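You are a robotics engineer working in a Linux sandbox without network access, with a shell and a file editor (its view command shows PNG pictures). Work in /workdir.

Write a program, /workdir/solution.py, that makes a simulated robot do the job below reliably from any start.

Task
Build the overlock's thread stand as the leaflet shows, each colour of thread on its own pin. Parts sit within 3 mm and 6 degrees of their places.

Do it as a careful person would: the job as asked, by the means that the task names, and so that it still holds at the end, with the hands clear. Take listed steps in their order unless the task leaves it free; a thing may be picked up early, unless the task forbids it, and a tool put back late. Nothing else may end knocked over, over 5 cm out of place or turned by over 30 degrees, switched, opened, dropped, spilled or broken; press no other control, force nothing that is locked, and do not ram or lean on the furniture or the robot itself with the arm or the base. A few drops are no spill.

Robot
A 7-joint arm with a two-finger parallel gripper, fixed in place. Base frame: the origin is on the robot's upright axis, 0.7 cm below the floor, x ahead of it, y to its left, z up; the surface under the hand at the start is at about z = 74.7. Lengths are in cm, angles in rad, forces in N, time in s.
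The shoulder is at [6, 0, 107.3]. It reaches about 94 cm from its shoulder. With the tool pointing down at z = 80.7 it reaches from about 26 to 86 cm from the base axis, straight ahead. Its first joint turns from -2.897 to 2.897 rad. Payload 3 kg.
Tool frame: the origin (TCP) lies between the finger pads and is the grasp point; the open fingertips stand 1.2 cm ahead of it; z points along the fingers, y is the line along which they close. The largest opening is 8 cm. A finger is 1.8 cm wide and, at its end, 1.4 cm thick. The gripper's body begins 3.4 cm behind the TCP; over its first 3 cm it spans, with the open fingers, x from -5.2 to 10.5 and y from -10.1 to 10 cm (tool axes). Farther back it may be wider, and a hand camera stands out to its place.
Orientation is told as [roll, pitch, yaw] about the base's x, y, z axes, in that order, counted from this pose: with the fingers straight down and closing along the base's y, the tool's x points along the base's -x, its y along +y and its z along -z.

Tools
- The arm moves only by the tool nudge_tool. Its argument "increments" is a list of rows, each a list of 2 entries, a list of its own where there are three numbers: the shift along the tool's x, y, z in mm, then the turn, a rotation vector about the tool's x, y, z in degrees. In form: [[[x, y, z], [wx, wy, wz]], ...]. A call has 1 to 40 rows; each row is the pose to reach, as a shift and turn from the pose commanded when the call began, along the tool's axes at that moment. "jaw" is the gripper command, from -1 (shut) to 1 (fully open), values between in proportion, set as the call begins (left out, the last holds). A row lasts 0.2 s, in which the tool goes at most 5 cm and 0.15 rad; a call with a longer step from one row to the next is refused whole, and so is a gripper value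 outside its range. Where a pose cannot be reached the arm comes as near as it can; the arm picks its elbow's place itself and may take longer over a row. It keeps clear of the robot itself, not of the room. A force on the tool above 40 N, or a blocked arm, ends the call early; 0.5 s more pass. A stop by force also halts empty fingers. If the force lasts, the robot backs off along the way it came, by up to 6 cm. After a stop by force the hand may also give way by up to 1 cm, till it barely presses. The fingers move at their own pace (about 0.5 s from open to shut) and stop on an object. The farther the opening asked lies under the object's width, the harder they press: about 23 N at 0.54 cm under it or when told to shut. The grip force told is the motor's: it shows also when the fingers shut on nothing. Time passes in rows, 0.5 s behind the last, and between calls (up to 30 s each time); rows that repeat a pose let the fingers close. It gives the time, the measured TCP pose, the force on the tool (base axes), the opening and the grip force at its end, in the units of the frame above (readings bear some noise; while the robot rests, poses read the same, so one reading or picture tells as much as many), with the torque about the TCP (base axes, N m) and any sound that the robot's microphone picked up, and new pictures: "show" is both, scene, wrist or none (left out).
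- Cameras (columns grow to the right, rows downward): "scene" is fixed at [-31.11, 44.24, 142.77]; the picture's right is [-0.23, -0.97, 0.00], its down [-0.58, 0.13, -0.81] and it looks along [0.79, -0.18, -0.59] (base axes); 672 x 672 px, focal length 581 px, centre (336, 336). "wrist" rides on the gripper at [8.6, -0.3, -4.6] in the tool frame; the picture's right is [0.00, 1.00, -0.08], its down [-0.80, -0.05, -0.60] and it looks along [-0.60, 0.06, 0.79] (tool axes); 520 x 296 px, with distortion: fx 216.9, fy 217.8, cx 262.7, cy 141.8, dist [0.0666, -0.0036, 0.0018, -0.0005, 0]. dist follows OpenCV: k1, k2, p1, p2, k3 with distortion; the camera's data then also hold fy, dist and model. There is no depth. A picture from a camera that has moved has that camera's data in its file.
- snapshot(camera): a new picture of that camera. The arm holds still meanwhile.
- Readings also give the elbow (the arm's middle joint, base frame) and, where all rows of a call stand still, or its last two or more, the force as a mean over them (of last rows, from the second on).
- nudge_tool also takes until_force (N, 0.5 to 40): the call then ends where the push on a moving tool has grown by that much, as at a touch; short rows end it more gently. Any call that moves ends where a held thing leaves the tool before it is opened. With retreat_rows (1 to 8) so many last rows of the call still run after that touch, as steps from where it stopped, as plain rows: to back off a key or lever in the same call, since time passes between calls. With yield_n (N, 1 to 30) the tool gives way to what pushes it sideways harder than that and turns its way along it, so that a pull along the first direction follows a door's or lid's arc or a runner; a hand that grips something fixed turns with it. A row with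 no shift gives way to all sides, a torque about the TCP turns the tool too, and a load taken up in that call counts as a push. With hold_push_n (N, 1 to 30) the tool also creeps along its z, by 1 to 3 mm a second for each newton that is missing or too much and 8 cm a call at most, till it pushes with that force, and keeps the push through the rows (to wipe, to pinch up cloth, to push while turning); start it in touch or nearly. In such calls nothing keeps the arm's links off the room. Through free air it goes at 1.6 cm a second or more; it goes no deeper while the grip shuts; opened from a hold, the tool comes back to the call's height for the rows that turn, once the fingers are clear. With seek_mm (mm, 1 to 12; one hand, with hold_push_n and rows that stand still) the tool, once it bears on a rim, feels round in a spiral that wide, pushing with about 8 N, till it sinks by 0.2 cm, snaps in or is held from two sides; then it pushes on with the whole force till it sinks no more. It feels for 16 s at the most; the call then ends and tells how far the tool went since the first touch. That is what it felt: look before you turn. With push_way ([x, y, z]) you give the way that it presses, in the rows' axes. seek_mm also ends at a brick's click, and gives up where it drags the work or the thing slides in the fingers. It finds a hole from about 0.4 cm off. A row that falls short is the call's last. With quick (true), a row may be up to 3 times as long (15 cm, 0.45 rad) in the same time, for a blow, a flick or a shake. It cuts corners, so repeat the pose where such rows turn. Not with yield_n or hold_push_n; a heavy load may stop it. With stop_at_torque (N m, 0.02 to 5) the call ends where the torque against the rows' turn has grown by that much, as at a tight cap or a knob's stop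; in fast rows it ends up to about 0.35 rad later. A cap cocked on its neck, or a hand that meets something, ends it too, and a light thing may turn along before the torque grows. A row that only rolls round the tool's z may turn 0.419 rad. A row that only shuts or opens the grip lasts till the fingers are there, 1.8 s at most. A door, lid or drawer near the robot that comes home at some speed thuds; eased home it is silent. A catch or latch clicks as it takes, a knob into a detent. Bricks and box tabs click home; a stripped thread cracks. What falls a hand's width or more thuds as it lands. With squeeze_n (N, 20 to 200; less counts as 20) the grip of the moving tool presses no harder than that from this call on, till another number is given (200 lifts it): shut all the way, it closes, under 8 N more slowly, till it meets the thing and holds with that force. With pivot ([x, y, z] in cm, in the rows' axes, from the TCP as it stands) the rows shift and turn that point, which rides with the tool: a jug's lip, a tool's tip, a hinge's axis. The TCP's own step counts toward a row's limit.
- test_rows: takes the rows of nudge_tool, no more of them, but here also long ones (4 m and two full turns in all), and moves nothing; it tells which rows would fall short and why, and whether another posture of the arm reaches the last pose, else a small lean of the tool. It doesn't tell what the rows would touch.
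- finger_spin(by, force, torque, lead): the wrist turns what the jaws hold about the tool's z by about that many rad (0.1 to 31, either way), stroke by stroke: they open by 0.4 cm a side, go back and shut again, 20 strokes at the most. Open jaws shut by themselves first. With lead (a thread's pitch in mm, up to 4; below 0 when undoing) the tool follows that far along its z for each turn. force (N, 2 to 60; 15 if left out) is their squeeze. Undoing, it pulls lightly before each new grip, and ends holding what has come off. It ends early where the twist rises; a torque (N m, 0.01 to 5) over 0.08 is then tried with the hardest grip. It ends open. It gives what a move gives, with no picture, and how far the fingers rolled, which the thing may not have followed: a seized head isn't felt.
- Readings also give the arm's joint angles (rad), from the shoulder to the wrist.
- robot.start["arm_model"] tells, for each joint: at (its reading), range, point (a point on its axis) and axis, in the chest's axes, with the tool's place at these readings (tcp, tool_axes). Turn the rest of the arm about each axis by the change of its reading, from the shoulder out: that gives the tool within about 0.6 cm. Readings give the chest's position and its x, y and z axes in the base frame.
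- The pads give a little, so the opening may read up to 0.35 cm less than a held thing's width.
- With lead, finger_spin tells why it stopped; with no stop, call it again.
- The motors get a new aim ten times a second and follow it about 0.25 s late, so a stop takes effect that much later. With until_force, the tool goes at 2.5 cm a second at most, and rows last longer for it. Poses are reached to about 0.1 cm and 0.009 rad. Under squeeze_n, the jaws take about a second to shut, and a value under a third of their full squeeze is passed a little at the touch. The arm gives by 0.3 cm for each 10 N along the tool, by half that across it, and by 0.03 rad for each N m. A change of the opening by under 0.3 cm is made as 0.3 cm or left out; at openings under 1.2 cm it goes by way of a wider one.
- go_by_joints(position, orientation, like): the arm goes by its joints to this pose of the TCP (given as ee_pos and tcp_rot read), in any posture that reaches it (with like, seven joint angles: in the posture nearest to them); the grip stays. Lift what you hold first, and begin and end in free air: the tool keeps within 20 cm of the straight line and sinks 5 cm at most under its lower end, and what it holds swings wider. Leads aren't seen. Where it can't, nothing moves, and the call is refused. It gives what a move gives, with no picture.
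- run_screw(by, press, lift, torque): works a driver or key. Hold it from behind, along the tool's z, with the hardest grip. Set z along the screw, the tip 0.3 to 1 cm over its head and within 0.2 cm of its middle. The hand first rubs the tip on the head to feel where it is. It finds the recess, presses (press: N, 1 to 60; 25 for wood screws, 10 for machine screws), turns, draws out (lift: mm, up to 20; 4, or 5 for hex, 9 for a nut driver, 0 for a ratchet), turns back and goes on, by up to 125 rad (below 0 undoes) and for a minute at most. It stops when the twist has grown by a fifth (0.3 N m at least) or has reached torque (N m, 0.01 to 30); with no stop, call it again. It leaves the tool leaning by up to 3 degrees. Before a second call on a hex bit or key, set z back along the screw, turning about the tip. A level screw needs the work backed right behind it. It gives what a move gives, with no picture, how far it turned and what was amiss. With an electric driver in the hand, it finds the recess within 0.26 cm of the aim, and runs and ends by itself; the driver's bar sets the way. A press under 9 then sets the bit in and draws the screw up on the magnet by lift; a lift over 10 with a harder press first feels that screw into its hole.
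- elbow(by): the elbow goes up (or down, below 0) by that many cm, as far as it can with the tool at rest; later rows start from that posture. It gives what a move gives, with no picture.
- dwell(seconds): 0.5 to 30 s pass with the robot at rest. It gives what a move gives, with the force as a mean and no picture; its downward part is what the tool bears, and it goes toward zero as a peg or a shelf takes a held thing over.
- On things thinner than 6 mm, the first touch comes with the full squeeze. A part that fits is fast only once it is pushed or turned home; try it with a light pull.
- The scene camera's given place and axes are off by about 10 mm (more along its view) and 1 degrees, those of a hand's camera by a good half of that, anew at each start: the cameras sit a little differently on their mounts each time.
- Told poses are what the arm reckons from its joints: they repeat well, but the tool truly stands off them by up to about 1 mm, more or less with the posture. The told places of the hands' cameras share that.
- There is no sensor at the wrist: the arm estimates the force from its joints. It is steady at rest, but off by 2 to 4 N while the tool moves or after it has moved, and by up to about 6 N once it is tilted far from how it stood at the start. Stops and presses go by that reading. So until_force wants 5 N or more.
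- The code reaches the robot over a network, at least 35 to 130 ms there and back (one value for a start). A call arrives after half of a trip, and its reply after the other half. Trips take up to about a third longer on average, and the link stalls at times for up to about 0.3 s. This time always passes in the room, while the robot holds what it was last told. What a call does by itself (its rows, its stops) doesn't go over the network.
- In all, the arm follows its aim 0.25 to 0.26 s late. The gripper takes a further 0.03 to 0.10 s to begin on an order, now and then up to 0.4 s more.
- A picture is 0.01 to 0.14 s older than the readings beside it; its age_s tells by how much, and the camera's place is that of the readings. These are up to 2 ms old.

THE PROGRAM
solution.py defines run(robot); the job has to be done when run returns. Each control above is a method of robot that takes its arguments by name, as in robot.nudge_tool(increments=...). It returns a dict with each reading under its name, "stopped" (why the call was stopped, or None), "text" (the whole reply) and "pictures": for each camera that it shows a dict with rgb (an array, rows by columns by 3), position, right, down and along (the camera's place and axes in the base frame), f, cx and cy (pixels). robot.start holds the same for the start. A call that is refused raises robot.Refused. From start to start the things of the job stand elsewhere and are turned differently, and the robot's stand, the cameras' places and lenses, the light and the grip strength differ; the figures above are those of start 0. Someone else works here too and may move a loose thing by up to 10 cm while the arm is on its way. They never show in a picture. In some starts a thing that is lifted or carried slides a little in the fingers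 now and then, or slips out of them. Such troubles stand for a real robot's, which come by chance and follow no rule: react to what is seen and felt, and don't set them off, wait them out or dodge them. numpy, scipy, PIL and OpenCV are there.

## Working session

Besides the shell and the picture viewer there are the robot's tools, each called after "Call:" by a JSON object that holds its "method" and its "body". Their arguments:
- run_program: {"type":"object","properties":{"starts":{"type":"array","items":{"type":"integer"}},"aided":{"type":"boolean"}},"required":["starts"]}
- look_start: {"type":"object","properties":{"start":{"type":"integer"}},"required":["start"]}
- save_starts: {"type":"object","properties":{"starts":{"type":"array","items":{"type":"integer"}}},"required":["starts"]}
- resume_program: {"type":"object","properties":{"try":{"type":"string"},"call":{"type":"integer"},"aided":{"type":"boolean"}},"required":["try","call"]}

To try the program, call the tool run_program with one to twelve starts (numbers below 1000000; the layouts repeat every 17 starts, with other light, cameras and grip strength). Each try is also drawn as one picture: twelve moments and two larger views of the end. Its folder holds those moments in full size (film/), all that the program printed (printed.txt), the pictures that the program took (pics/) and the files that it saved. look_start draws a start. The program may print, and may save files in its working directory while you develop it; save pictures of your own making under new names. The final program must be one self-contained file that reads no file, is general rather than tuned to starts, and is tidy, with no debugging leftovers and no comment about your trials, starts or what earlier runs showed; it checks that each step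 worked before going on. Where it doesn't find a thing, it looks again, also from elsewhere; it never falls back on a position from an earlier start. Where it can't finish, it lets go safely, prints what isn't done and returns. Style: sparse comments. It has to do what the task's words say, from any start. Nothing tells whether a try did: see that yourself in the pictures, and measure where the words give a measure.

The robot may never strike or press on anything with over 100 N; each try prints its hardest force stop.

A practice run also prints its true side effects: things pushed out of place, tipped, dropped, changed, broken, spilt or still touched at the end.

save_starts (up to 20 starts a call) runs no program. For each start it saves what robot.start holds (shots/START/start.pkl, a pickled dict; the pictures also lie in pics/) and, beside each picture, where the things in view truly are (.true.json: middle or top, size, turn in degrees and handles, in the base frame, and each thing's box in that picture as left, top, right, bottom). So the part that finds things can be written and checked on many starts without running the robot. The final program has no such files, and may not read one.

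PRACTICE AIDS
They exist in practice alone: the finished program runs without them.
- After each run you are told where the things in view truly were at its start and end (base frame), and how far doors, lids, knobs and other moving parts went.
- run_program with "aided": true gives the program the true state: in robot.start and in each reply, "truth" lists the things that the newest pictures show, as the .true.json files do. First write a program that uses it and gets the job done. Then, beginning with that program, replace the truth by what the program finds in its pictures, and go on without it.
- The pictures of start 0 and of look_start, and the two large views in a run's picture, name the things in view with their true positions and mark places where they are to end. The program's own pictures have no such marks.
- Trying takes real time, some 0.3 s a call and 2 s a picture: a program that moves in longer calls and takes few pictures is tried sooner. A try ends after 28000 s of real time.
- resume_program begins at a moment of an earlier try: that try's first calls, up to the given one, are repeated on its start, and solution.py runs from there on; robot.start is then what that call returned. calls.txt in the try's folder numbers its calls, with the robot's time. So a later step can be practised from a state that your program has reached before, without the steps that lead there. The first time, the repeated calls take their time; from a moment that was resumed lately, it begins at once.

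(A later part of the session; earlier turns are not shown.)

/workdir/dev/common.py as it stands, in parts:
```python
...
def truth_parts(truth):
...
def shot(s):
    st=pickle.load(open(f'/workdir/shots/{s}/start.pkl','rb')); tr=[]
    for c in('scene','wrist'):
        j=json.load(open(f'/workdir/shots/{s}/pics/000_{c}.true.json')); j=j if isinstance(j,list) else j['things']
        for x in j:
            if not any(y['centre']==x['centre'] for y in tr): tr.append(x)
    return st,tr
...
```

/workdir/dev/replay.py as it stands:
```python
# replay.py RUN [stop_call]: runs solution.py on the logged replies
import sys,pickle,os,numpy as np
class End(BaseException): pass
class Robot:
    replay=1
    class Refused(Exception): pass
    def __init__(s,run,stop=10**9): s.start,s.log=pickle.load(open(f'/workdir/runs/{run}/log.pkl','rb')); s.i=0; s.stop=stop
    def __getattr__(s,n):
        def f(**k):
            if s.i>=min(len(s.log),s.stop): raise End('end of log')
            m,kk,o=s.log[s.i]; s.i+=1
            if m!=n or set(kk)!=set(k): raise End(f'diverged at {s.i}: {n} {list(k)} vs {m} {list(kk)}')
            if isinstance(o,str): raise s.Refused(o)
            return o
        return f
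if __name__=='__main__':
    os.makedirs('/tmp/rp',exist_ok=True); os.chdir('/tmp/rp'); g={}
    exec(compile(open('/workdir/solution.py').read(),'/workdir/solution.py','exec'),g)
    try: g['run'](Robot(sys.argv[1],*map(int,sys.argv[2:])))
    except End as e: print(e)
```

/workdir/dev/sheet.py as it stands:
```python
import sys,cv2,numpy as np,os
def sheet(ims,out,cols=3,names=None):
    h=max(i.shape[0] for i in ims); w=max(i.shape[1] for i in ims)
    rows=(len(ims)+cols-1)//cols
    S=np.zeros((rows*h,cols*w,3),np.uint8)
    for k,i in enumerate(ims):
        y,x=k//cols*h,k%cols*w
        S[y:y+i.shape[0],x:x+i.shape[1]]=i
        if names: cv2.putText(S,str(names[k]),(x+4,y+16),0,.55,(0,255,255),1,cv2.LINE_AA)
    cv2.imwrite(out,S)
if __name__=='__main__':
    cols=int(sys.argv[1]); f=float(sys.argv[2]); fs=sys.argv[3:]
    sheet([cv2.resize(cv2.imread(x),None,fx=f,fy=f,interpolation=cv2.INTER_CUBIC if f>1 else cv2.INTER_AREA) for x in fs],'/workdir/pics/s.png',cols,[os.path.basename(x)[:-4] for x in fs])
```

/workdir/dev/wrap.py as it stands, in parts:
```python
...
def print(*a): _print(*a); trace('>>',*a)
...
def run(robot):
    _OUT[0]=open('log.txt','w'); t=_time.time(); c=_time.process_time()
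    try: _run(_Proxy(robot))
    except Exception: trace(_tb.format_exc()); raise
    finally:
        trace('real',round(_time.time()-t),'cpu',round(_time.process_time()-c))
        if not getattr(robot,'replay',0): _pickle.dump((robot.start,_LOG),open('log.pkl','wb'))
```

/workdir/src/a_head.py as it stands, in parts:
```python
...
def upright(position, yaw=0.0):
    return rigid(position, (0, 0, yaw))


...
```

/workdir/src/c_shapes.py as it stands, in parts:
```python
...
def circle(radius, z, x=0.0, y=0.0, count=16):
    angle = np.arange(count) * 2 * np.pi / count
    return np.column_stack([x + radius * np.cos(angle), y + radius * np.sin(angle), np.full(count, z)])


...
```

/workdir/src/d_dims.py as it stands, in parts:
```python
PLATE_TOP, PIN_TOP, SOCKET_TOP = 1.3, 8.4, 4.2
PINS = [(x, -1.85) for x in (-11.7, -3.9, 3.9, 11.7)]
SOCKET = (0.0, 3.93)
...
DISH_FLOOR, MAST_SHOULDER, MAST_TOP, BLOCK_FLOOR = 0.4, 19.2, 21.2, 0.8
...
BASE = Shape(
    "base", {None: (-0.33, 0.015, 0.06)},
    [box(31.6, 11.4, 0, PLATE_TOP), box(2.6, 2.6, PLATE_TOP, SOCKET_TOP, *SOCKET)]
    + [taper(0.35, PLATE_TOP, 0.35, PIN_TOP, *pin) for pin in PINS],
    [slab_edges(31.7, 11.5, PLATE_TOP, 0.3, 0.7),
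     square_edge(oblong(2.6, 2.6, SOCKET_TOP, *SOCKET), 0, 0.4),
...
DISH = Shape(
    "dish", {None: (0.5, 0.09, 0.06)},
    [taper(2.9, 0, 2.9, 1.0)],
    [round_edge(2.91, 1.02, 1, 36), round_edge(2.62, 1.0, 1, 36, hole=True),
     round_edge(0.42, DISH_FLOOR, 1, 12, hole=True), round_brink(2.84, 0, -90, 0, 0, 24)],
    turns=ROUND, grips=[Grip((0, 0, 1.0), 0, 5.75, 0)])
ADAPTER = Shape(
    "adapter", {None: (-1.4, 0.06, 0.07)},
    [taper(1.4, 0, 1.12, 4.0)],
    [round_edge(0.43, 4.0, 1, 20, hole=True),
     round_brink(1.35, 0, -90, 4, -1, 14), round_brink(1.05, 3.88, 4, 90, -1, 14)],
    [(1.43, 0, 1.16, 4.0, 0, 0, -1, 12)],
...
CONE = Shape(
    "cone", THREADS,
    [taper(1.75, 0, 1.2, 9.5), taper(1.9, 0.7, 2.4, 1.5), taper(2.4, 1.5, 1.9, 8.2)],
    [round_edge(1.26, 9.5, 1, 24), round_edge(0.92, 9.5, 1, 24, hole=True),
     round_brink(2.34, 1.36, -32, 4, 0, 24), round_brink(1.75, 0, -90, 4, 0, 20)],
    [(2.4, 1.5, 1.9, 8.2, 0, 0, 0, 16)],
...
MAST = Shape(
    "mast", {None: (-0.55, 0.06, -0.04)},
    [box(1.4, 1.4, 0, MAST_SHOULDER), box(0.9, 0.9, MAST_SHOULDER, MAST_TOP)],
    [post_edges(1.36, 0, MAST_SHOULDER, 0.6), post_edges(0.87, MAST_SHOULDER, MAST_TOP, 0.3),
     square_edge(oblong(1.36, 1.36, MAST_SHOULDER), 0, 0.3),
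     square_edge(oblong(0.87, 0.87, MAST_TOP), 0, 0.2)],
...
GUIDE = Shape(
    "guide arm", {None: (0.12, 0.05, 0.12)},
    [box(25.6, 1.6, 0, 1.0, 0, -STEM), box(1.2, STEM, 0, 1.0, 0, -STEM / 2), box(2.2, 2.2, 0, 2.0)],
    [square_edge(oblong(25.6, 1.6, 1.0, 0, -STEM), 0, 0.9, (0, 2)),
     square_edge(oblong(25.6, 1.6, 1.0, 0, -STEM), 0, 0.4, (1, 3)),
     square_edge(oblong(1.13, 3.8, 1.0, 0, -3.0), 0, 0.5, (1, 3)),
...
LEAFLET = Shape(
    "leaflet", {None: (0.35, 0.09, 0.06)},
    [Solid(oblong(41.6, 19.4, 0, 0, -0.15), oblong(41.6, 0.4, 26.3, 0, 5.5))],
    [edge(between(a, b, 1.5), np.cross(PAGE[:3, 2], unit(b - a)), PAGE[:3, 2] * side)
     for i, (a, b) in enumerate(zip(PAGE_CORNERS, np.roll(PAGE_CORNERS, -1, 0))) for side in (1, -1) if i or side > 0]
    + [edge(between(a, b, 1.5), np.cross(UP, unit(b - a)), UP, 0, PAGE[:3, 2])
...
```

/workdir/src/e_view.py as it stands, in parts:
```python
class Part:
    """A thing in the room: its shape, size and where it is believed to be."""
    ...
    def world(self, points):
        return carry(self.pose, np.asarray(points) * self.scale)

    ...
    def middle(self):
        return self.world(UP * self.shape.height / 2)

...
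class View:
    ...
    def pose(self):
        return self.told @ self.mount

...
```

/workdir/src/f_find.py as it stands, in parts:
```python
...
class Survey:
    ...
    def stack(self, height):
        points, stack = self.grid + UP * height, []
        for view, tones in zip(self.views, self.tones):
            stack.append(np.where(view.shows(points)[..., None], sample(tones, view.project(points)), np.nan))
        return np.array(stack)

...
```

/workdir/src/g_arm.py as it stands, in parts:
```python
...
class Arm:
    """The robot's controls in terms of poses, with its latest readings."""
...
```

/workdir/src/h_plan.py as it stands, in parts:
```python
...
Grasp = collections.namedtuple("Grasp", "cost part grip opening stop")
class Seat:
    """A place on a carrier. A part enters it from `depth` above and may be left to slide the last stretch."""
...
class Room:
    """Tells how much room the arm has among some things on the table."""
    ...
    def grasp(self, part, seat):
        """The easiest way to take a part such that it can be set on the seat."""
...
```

```bash
cd /workdir && python dev/sheet.py 2 1.6 runs/008_start17/pics/{400,402,406,447}_wrist.png; cat runs/006_start0/log.txt | sed -n '60,140p' | cut -c1-170; ls -la runs/006_start0
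```

```text
down z 8.74 err (array([-0.04,  0.03,  0.52]), array([-3.52,  0.78, -3.94])) F [-1.3 -2.5  0.1] w 3.69 stopped in row 7: the force on the tool changed by as much as was a
    down [54.3, 34.4, 80.8] 6.0 0 [ 1.7 10.6] tool [54.26 34.38 83.44]
push12 z 8.75 err (array([-0.03,  0.04,  0.13]), array([-3.52,  0.78, -3.94])) F [-5.52 -5.31 10.56] w 3.69 None ['moment: [0.3, -0.03, 0.18]', 'gripper_force: 23.1']
    push [54.3, 34.4, 80.8] 6.0 0 [ 1.7 10.6] tool [54.27 34.39 83.45]
push28 z 8.75 err (array([-0.01,  0.05,  0.13]), array([ 1.33, -4.27, -2.95])) F [-9.19 -8.26 26.37] w 3.69 None ['moment: [0.33, 0.08, 0.18]', 'gripper_force: 22.9']
    push [54.4, 34.4, 80.8] 6.0 1 [ 1.7 10.6] tool [54.29 34.4  83.45]
relax z 8.74 err (array([-0.01,  0.05,  0.12]), array([ 1.33, -4.27, -2.95])) F [-2.1 -2.6  6.7] w 3.69 None ['moment: [0.42, -0.14, 0.16]', 'gripper_force: 23.2']
pull z 8.79 err (array([-0.01,  0.04,  0.17]), array([-4.91,  2.22, -3.94])) F [-1.4 -1.7 -1.4] w 3.69 None ['moment: [0.32, -0.05, 0.18]', 'gripper_force: 22.7']
    pull [54.3, 34.4, 80.9] 6.0 1 [ 1.7 10.7] tool [54.28 34.39 83.49]
push28 z 8.75 err (array([-0.  ,  0.05,  0.13]), array([ 2.08, -2.16, -2.94])) F [-8.28 -6.71 23.49] w 3.69 None ['moment: [0.24, 0.06, 0.19]', 'gripper_force: 22.8']
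relax z 8.75 err (array([-0.  ,  0.06,  0.13]), array([ 0.64, -3.55, -2.95])) F [-4.8 -3.6 13. ] w 3.69 None ['moment: [0.3, -0.09, 0.19]', 'gripper_force: 23.0']
open z 8.74 err (array([-0.01,  0.05,  0.12]), array([-0.05, -2.83, -2.95])) F [-0.25 -2.13 -0.67] w 5.28 None ['moment: [0.23, -0.11, 0.19]', 'gripper_force: 0.2']
    released [54.3, 34.3, 80.8] 6.0 0 [ 1.7 10.6] tool [54.29 34.4  83.45]
    after [54.3, 34.3, 80.8] 6.0 0 [ 1.7 10.6] tool [54.34 34.36 89.77]
    pre [73.8, 8.0, 85.4] 31.0 0 [ 0.8 20.6] tool [ 73.74   8.05 100.58]
at grasp z 17.8 err (array([ 0.04, -0.01, -0.05]), array([-1.03,  1.71,  2.95])) F [ 0.3 -1.6 -1.2] w 3.8 None ['moment: [0.38, 0.01, 0.27]', 'gripper_force: 0.1']
again z 17.83 err (array([ 0.04, -0.01, -0.02]), array([-2.75,  0.68,  2.95])) F [ 0.1 -1.5 -1.6] w 3.8 None ['moment: [0.37, 0.01, 0.26]', 'gripper_force: 0.1']
shut z 17.89 err (array([ 0.  , -0.02,  0.04]), array([-1.03,  1.71,  2.95])) F [-0.52 -1.22 -1.21] w 1.29 None ['moment: [0.36, -0.15, 0.23]', 'gripper_force: 22.8']
    shut [73.8, 7.9, 85.4] 31.0 0 [ 0.8 20.7] tool [73.8   7.98 92.59]
lift z 21.84 err None F [ 1.2 -0.1 -1.7] w 1.29 None ['moment: [0.25, -0.02, 0.0]', 'gripper_force: 23.0']
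    lifted [73.9, 7.9, 89.4] 31.0 0 [ 4.8 24.6] tool [73.78  7.97 96.56]
    over4 [65.8, 30.3, 93.4] 44.0 0 [ 8.7 28.6] tool [ 65.68  30.3  100.52]
over z 21.73 err (array([-0.03,  0.01, -0.05]), array([-0.65,  3.55,  5.05])) F [-0.3  0.2  0.3] w 1.29 None ['moment: [0.09, -0.08, 0.13]', 'gripper_force: 23.0']
over2 z 21.84 err (array([-0.03,  0.03,  0.06]), array([-1.36,  2.86, -3.95])) F [-0.5 -0.6 -0.3] w 1.29 None ['moment: [0.15, -0.05, 0.1]', 'gripper_force: 22.7']
over3 z 21.81 err (array([0.07, 0.  , 0.03]), array([ 3.44, -6.42,  4.05])) F [-0.4 -0.6 -0.5] w 1.29 None ['moment: [0.1, -0.01, 0.13]', 'gripper_force: 23.0']
    over [65.8, 30.5, 89.3] 44.0 0 [ 4.7 24.5] tool [65.69 30.49 96.47]
down z 20.8 err (array([-0.06, -0.03, -0.  ]), array([ 1.39, -1.44, -2.94])) F [-0.2 -0.9 -1.7] w 1.29 None ['moment: [0.23, -0.18, 0.11]', 'gripper_force: 23.1']
down z 19.82 err (array([ 0.01, -0.03, -0.  ]), array([ 1.39, -1.44,  3.06])) F [ 1.2 -0.6 -0.9] w 1.29 None ['moment: [0.17, -0.09, 0.19]', 'gripper_force: 22.9']
down z 18.84 err (array([ 0.  ,  0.04, -0.  ]), array([-4.24,  0.08, -3.94])) F [ 0.6 -0.3 -0.4] w 1.29 None ['moment: [0.17, -0.16, 0.23]', 'gripper_force: 22.9']
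down z 18.41 err (array([0.02, 0.04, 0.54]), array([-4.24,  0.08, -3.94])) F [-0.5  0.5 -0.6] w 1.29 stopped in row 4: the force on the tool changed by as much as was ask
    down [65.7, 30.4, 85.9] 44.0 0 [ 1.3 21.2] tool [65.66 30.49 93.11]
push12 z 18.38 err (array([0.09, 0.08, 0.11]), array([-0.8 , -4.94, -2.95])) F [-1.93 -0.3   9.92] w 1.29 None ['moment: [0.22, -0.17, 0.23]', 'gripper_force: 23.0']
    push [65.7, 30.4, 85.9] 44.0 1 [ 1.3 21.2] tool [65.72 30.52 93.08]
push28 z 17.75 err (array([ 0.21,  0.21, -0.52]), array([ 2.03, -4.99, -1.95])) F [-2.44 -1.33 23.01] w 1.29 None ['moment: [0.18, 0.13, 0.19]', 'gripper_force: 23.1']
    push [65.8, 30.5, 85.9] 44.0 1 [ 1.3 21.2] tool [65.84 30.64 92.45]
relax z 17.75 err (array([ 0.16,  0.14, -0.52]), array([ 7.63, -7.92, -1.94])) F [ 0.3  0.1 11.5] w 1.29 None ['moment: [0.4, -0.2, 0.17]', 'gripper_force: 22.7']
pull z 17.74 err (array([ 0.09,  0.05, -0.53]), array([ 4.86, -5.04, -1.94])) F [1.6 0.6 3.9] w 1.29 None ['moment: [0.39, -0.2, 0.14]', 'gripper_force: 23.4']
    pull [65.8, 30.4, 85.9] 44.0 1 [ 1.3 21.2] tool [65.72 30.49 92.44]
push28 z 17.74 err (array([ 0.21,  0.15, -0.53]), array([ 0.05,  2.83, -1.95])) F [-2.73 -1.39 23.73] w 1.29 None ['moment: [-0.02, 0.33, 0.16]', 'gripper_force: 22.9']
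relax z 17.74 err (array([ 0.16,  0.11, -0.53]), array([ 2.08, -2.16, -1.94])) F [-1.1 -0.1 13.4] w 1.29 None ['moment: [0.28, -0.03, 0.08]', 'gripper_force: 22.8']
open z 17.74 err (array([ 0.16,  0.05, -0.53]), array([ 4.91, -2.22, -3.94])) F [ 0.34 -1.34 -0.95] w 2.81 None ['moment: [0.2, -0.13, 0.1]', 'gripper_force: 0.0']
    released [65.8, 30.4, 85.9] 44.0 1 [ 1.3 21.2] tool [65.79 30.49 92.44]
    after [65.7, 30.4, 85.9] 44.0 0 [ 1.3 21.2] tool [65.65 30.46 98.46]
    pre [53.4, 20.3, 75.6] -33.0 0 [0.  1.9] tool [54.83 22.57 84.15]
at grasp z 1.49 err (array([-0.06,  0.09, -0.01]), array([ 0.  ,  0.  , -3.84])) F [ 0.9 -2.2 -1.1] w 4.52 None ['moment: [0.43, -0.04, 0.03]', 'gripper_force: 0.0']
again z 1.49 err (array([ 0.03, -0.07, -0.01]), array([ 0.  ,  0.  , -3.84])) F [ 0.9 -2.5 -1.1] w 4.52 None ['moment: [0.44, 0.02, 0.07]', 'gripper_force: 0.0']
shut z 1.5 err (array([ 0.03, -0.07,  0.  ]), array([0.  , 0.  , 3.16])) F [ 1.01 -2.11 -0.78] w 2.05 None ['moment: [0.45, 0.19, 0.08]', 'gripper_force: 22.9']
    shut [53.5, 20.3, 75.6] -33.0 0 [0.  1.9] tool [54.87 22.44 76.2 ]
lift z 5.55 err None F [-0.6  1.7 -3.1] w 2.05 None ['moment: [-0.01, -0.23, 0.11]', 'gripper_force: 23.2']
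    lifted [53.4, 20.3, 79.7] -33.0 1 [4. 6.] tool [54.84 22.49 80.24]
    over4 [63.8, 28.7, 101.5] -47.0 0 [25.8 27.8] tool [ 65.61  30.51 102.06]
over z 23.34 err (array([-0.02, -0.1 , -0.04]), array([4.99, 2.03, 0.06])) F [ 0.2 -0.1 -0.7] w 2.05 None ['moment: [0.21, -0.1, 0.11]', 'gripper_force: 22.2']
over2 z 23.42 err (array([0.07, 0.05, 0.04]), array([-3.47,  3.6 ,  0.06])) F [-0.5 -0.8 -2.3] w 2.05 None ['moment: [0.19, -0.16, 0.11]', 'gripper_force: 22.6']
over3 z 23.4 err (array([-0.09, -0.05,  0.02]), array([-5.04, -4.86,  0.06])) F [-0.2 -1.1 -2.5] w 2.05 None ['moment: [0.26, -0.18, 0.09]', 'gripper_force: 23.1']
    over [63.7, 28.6, 97.5] -47.0 0 [21.8 23.9] tool [65.55 30.39 98.11]
down z 22.54 err (array([ 0.03,  0.06, -0.07]), array([5.68, 1.32, 0.06])) F [-0.5 -0.9 -0.5] w 2.05 None ['moment: [0.17, -0.23, 0.14]', 'gripper_force: 23.0']
down z 21.83 err (array([ 0.  , -0.03, -0.01]), array([-2.78,  2.88,  0.06])) F [ 1.1 -1.  -1.3] w 2.05 None ['moment: [0.17, -0.06, 0.17]', 'gripper_force: 22.8']
down z 21.12 err (array([ 0.04, -0.01,  0.05]), array([-2.78,  2.88,  0.06])) F [ 0.4  0.1 -1.6] w 2.05 None ['moment: [0.11, -0.22, 0.14]', 'gripper_force: 23.3']
down z 20.62 err (array([0.01, 0.02, 0.32]), array([ 5.51, -8.58,  0.05])) F [ 0.8 -0.5  4. ] w 2.05 None ['moment: [0.24, -0.1, 0.08]', 'gripper_force: 23.3']
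    down [63.8, 28.6, 94.7] -47.0 1 [19. 21.] tool [65.64 30.46 95.32]
push12 z 20.59 err (array([ 0.04,  0.08, -0.11]), array([  6.85, -12.85,   0.03])) F [-0.55 -0.72 10.39] w 2.05 None ['moment: [0.22, -0.13, 0.04]', 'gripper_force: 23.5'
    push [63.8, 28.7, 94.7] -47.0 1 [19. 21.] tool [65.67 30.52 95.29]
push28 z 20.54 err (array([ 0.19,  0.19, -0.16]), array([ 15.85, -23.61,  -0.01])) F [-0.63 -1.31 24.82] w 2.05 None ['moment: [0.27, 0.03, 0.02]', 'gripper_force: 22.7']
    push [64.1, 28.8, 94.8] -46.0 1 [19.1 21.1] tool [65.86 30.66 95.23]
relax z 20.54 err (array([ 0.14,  0.16, -0.16]), array([ 13.05, -22.15,  -0.02])) F [ 0.4 -1.  14. ] w 2.05 None ['moment: [0.34, -0.25, 0.02]', 'gripper_force: 22.9']
pull z 20.53 err (array([ 0.09,  0.08, -0.17]), array([  8.21, -15.7 ,   0.01])) F [ 0.2 -1.2  6.5] w 2.05 None ['moment: [0.29, -0.29, 0.02]', 'gripper_force: 23.5']
    pull [63.9, 28.7, 94.8] -46.0 1 [19.1 21.1] tool [65.7  30.51 95.23]
push28 z 20.53 err (array([ 0.24,  0.22, -0.17]), array([ 13.08, -20.74,  -0.  ])) F [-0.11 -1.05 24.37] w 2.05 None ['moment: [0.17, 0.07, 0.07]', 'gripper_force: 23.2']
relax z 20.51 err (array([ 0.17,  0.19, -0.19]), array([ 12.33, -22.85,  -0.03])) F [ 0.8 -1.2 16.3] w 2.05 None ['moment: [0.31, -0.18, 0.08]', 'gripper_force: 22.8']
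open z 20.52 err (array([ 0.15,  0.2 , -0.18]), array([ 12.33, -22.85,  -0.03])) F [-0.97 -0.95 -0.75] w 3.46 None ['moment: [0.26, -0.21, 0.08]', 'gripper_force: 0.0']
    released [63.4, 28.2, 94.6] -46.0 4 [18.7 21.1] tool [65.79 30.64 95.23]
    after [63.4, 28.2, 94.6] -46.0 4 [18.7 21.1] tool [ 65.74  30.55 101.16]
total 104424
drwxr-xr-x  4 agent agent      4096 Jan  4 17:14 .
drwxr-xr-x 13 agent agent      4096 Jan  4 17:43 ..
-rw-r--r--  1 agent agent      3855 Jan  1  1970 calls.txt
drwxr-xr-x  2 agent agent      4096 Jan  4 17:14 film
-rw-r--r--  1 agent agent   1235477 Jan  1  1970 film.png
-rw-r--r--  1 agent agent 105605609 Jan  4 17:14 log.pkl
-rw-r--r--  1 agent agent     17461 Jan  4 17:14 log.txt
drwxr-xr-x  2 agent agent     12288 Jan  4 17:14 pics
-rw-r--r--  1 agent agent         0 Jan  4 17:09 printed.txt
-rw-r--r--  1 agent agent     30687 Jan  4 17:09 solution.py
```

View /workdir/pics/s.png

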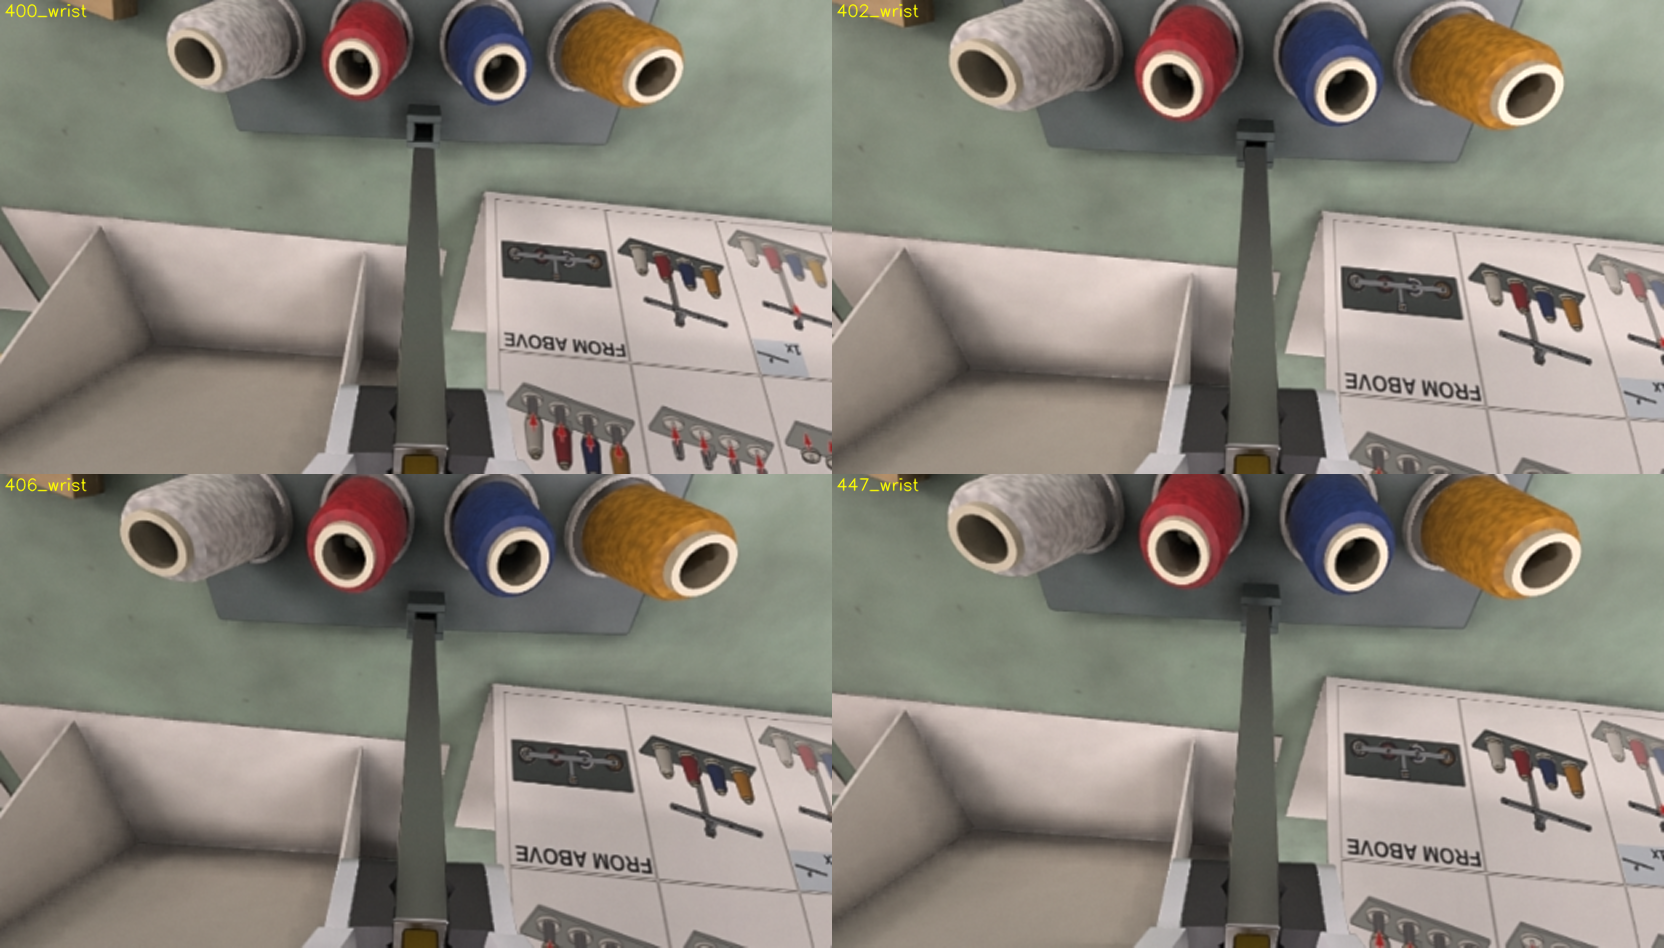

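```bash
cd /workdir && cat > dev/t.py <<'E'
import cv2,numpy as np,sys
sys.path.insert(0,'dev')
from sheet import sheet
n=[400,402,406,410,414,418,423,427,431,435,439,443,447,452]
ims=[]
for i in n:
    im=cv2.imread(f'runs/008_start17/pics/{i}_wrist.png')[60:112,240:292]
    ims.append(cv2.resize(np.uint8(np.clip(im*1.9,0,255)),None,fx=6,fy=6,interpolation=cv2.INTER_CUBIC))
sheet(ims,'pics/s.png',5,n)
E
python dev/t.py
```

```text
(no output)
```

View /workdir/pics/s.png

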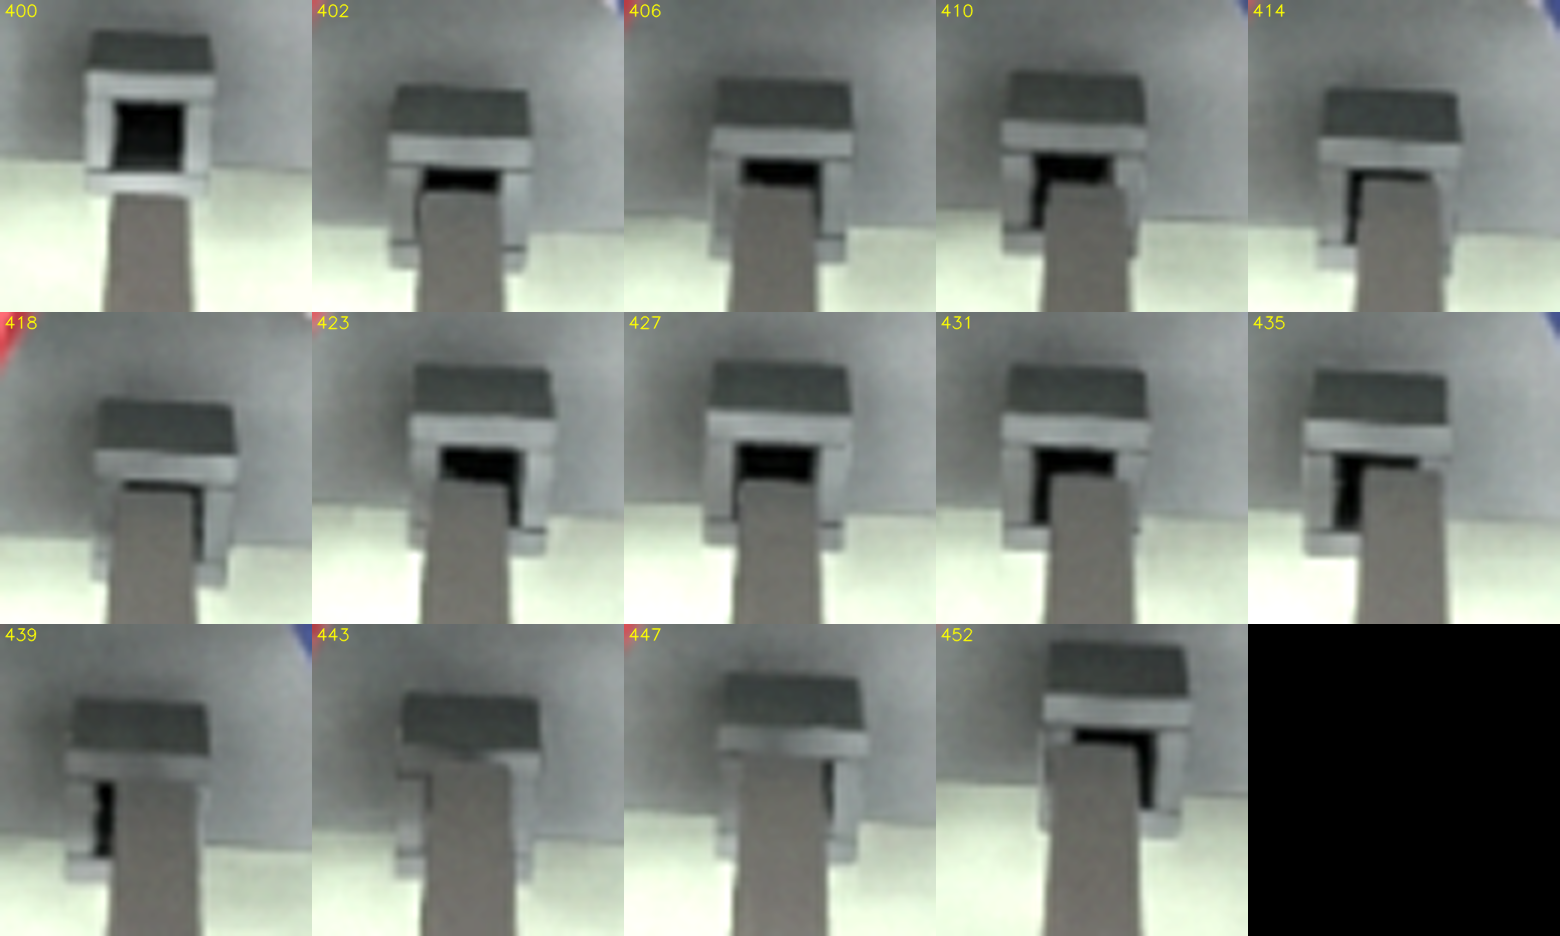

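```bash
cd /workdir && sed -i "s/if not getattr(robot,'replay',0)/if type(robot).__name__!='Replayed'/" dev/wrap.py && sed -i 's/class Robot:/class Replayed:/; s/Robot(sys/Replayed(sys/' dev/replay.py && cat > dev/plan1.py <<'E'
from common import *
class R:
    def __init__(s,st): s.start=st
for s in map(int,sys.argv[1:]):
    st,tr=shot(s); parts=truth_parts(tr); arm=Arm(R(st)); base=[p for p in parts if p.shape is BASE][0]; table=base.pose[2,3]
    for t in tr:
        if 'leaflet' in t['name']: parts.append(Part(LEAFLET,upright([*t['centre'][:2],table],np.radians(t['yaw'])),t['size'][0]/41.6))
    done=set(); out=[]; t0=time.time()
    def room(w): return Room(arm,table,[p.world(p.shape.cloud) for p in parts if p is not w])
    def inst(ch):
        g=Grasp(np.inf,*[None]*4)
        for p in sorted(ch,key=lambda p:np.linalg.norm(p.middle()-arm.chain.shoulder)):
            if g.cost>3.5: g=min(g,room(p).grasp(p,ch[p]),key=lambda g:g.cost)
        if not ch: out.append('--'); return
        p=g.part or list(ch)[0]
        out.append(f"{p.shape.name[0]}{g.cost:.0f}"+(f"/{np.degrees(np.arcsin(g.stop.pose[2,0])):.0f}" if g.stop and abs(g.stop.pose[2,0])>.05 else '')+(f"g{p.shape.grips.index(g.grip)}" if g.grip and g.grip.cost else '')+('' if g.stop else str(p.pose[:2,3].round())))
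        p.pose=ch[p].pose; done.add(p); return p
    al=lambda sh:[p for p in parts if p.shape is sh and p not in done]
    for sh,h in((DISH,PLATE_TOP),(ADAPTER,PLATE_TOP+DISH_FLOOR)):
        for pin in PINS:
            seat=Seat(base,(*pin,h),PIN_TOP-h,4); inst({p:seat for p in al(sh)})
    seats={p:Seat(base,(*PINS[i],h),PIN_TOP-h,2) for p,i in zip(al(CONE),np.random.permutation(4))}
    for _ in PINS: inst({p:seats[p] for p in al(CONE)})
    m=inst({p:Seat(base,(*SOCKET,PLATE_TOP),SOCKET_TOP-PLATE_TOP) for p in al(MAST)})
    inst({p:Seat(m,(0,0,MAST_SHOULDER),2) for p in al(GUIDE)})
    print(s,len(parts),' '.join(out),round(time.time()-t0),flush=True)
E
cd dev; (OMP_NUM_THREADS=1 python plan1.py 0 1 2 3 4 5 6 7 8 > /tmp/a.txt &  OMP_NUM_THREADS=1 python plan1.py 9 10 11 12 13 14 15 16 > /tmp/b.txt; wait); cat /tmp/a.txt /tmp/b.txt
```

```text
0 16 d2 d3 d2 d3 a3/12 a2 a2 a2 c1 c1 c3 c2/-12 m0 g4g2 8
1 15 d3 d3 d3 d3 a3 a2 a3 a2 c1 c1 c2 c6/-33 m1/-20 g4g2 6
2 16 d2 d3 d2 d3/12 a2 a3 a5/12 ainf[ 86. -28.] c1 c1 c2 c7/45 m0 g3/-12 7
3 15 d3 d2 d3 d4 a3 a2 a2 a5/22 c1 c1 c1 c2 m0 g3g2 6
4 15 d3 d2 d2 d3/12 a2 a2 a2 a3/-12 c1 c1 c1 c1 m1/-20 g3g2 7
5 16 d3 d3 d3 d4 a2 a2 a2 a3 c1 c1 c2/12 cinf[90.  8.] m0 g4/-12g2 7
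6 16 d2 d3 d3 d3 a3 a2 a3 a3 c1 c1 c1 c4/12 m0 g4/-12g2 7
7 16 d3 d2 d3 d3 a2 a2 a3 a3 c1 c1 c1 c4/12 m0 g3g2 6
8 15 d2 d2 d3 d5/33 a2 a2 a2 a2 c1 c1 c1 c1 m3/45 g2/-12 6
9 15 d3 d3 d3 d3 a2 a4/12 a4/12 a5/12 c1 c1 c1 c6/-33 m1/12 g3g2 8
10 15 d2 d3 d3 d4 a2 a2 a3 a5/-20 c1 c1 c1 cinf[92. 20.] m1/22 g4/-12g2 7
11 15 d3 d3 d2 d4/-12 a2 a3 a2 a4/-12 c1 c1 c1 c3/-12 m0 g2/-12 6
12 16 d3 d2 d3 d3/-12 a2 a2 a2 a3/-12 c2/-12 c1 c2/12 c3/-12 m0 g2 6
13 16 d3 d3 d3 d3 a3 a2 a2 a3 c1 c2 c1 c4/22 m0 g3/-12 7
14 15 d3 d2 d3 d2 a2 a2 a2 a2 c1 c1 c1 c8/45 m0 g2/-12 6
15 15 d2 d3 d3 d2 a2 a3 a2 a5/-12 c1 c2 c2/-12 cinf[81. 44.] m0 g3g2 6
16 15 d3 d3 d4 d4/-12 a2 a2 a2 a3 c1 c1 c2/12 c4/-33 m0 g3g2 8
```

```bash
cd /workdir/dev && cat > map1.py <<'E'
from common import *
def plot(parts,k=4):
    im=np.full((130*k,100*k,3),255,np.uint8); P=lambda p:np.int32(np.stack([(p[...,0]-20)*k,(80-p[...,1])*k],-1))
    for r in (80,90): cv2.circle(im,tuple(map(int,P(np.array([6.,0])))),r*k,(200,200,200))
    for p in parts:
        for so in p.shape.solids: cv2.polylines(im,[cv2.convexHull(P(p.world(so.corners)))],True,{'cone':(0,0,255),'mast':(255,0,255),'dish':(0,150,0),'adapter':(255,0,0)}.get(p.shape.name,(0,0,0)),1,cv2.LINE_AA)
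    return im
def layout(s):
    st,tr=shot(s); parts=truth_parts(tr); table=[p for p in parts if p.shape is BASE][0].pose[2,3]
    for t in tr:
        if 'leaflet' in t['name']: parts.append(Part(LEAFLET,upright([*t['centre'][:2],table],np.radians(t['yaw'])),t['size'][0]/41.6))
    return st,parts
if __name__=='__main__':
    S=list(map(int,sys.argv[1:])); sheet([plot(layout(s)[1]) for s in S],'/workdir/pics/s.png',4,S)
    print({t['name'] for s in S for t in shot(s)[1]})
E
python map1.py 2 5 10 15
```

```text
{'cone dish', 'square mast', 'thread guide arm', 'cone adapter', 'thread stand base', 'overlock cone', 'mast block'}
```

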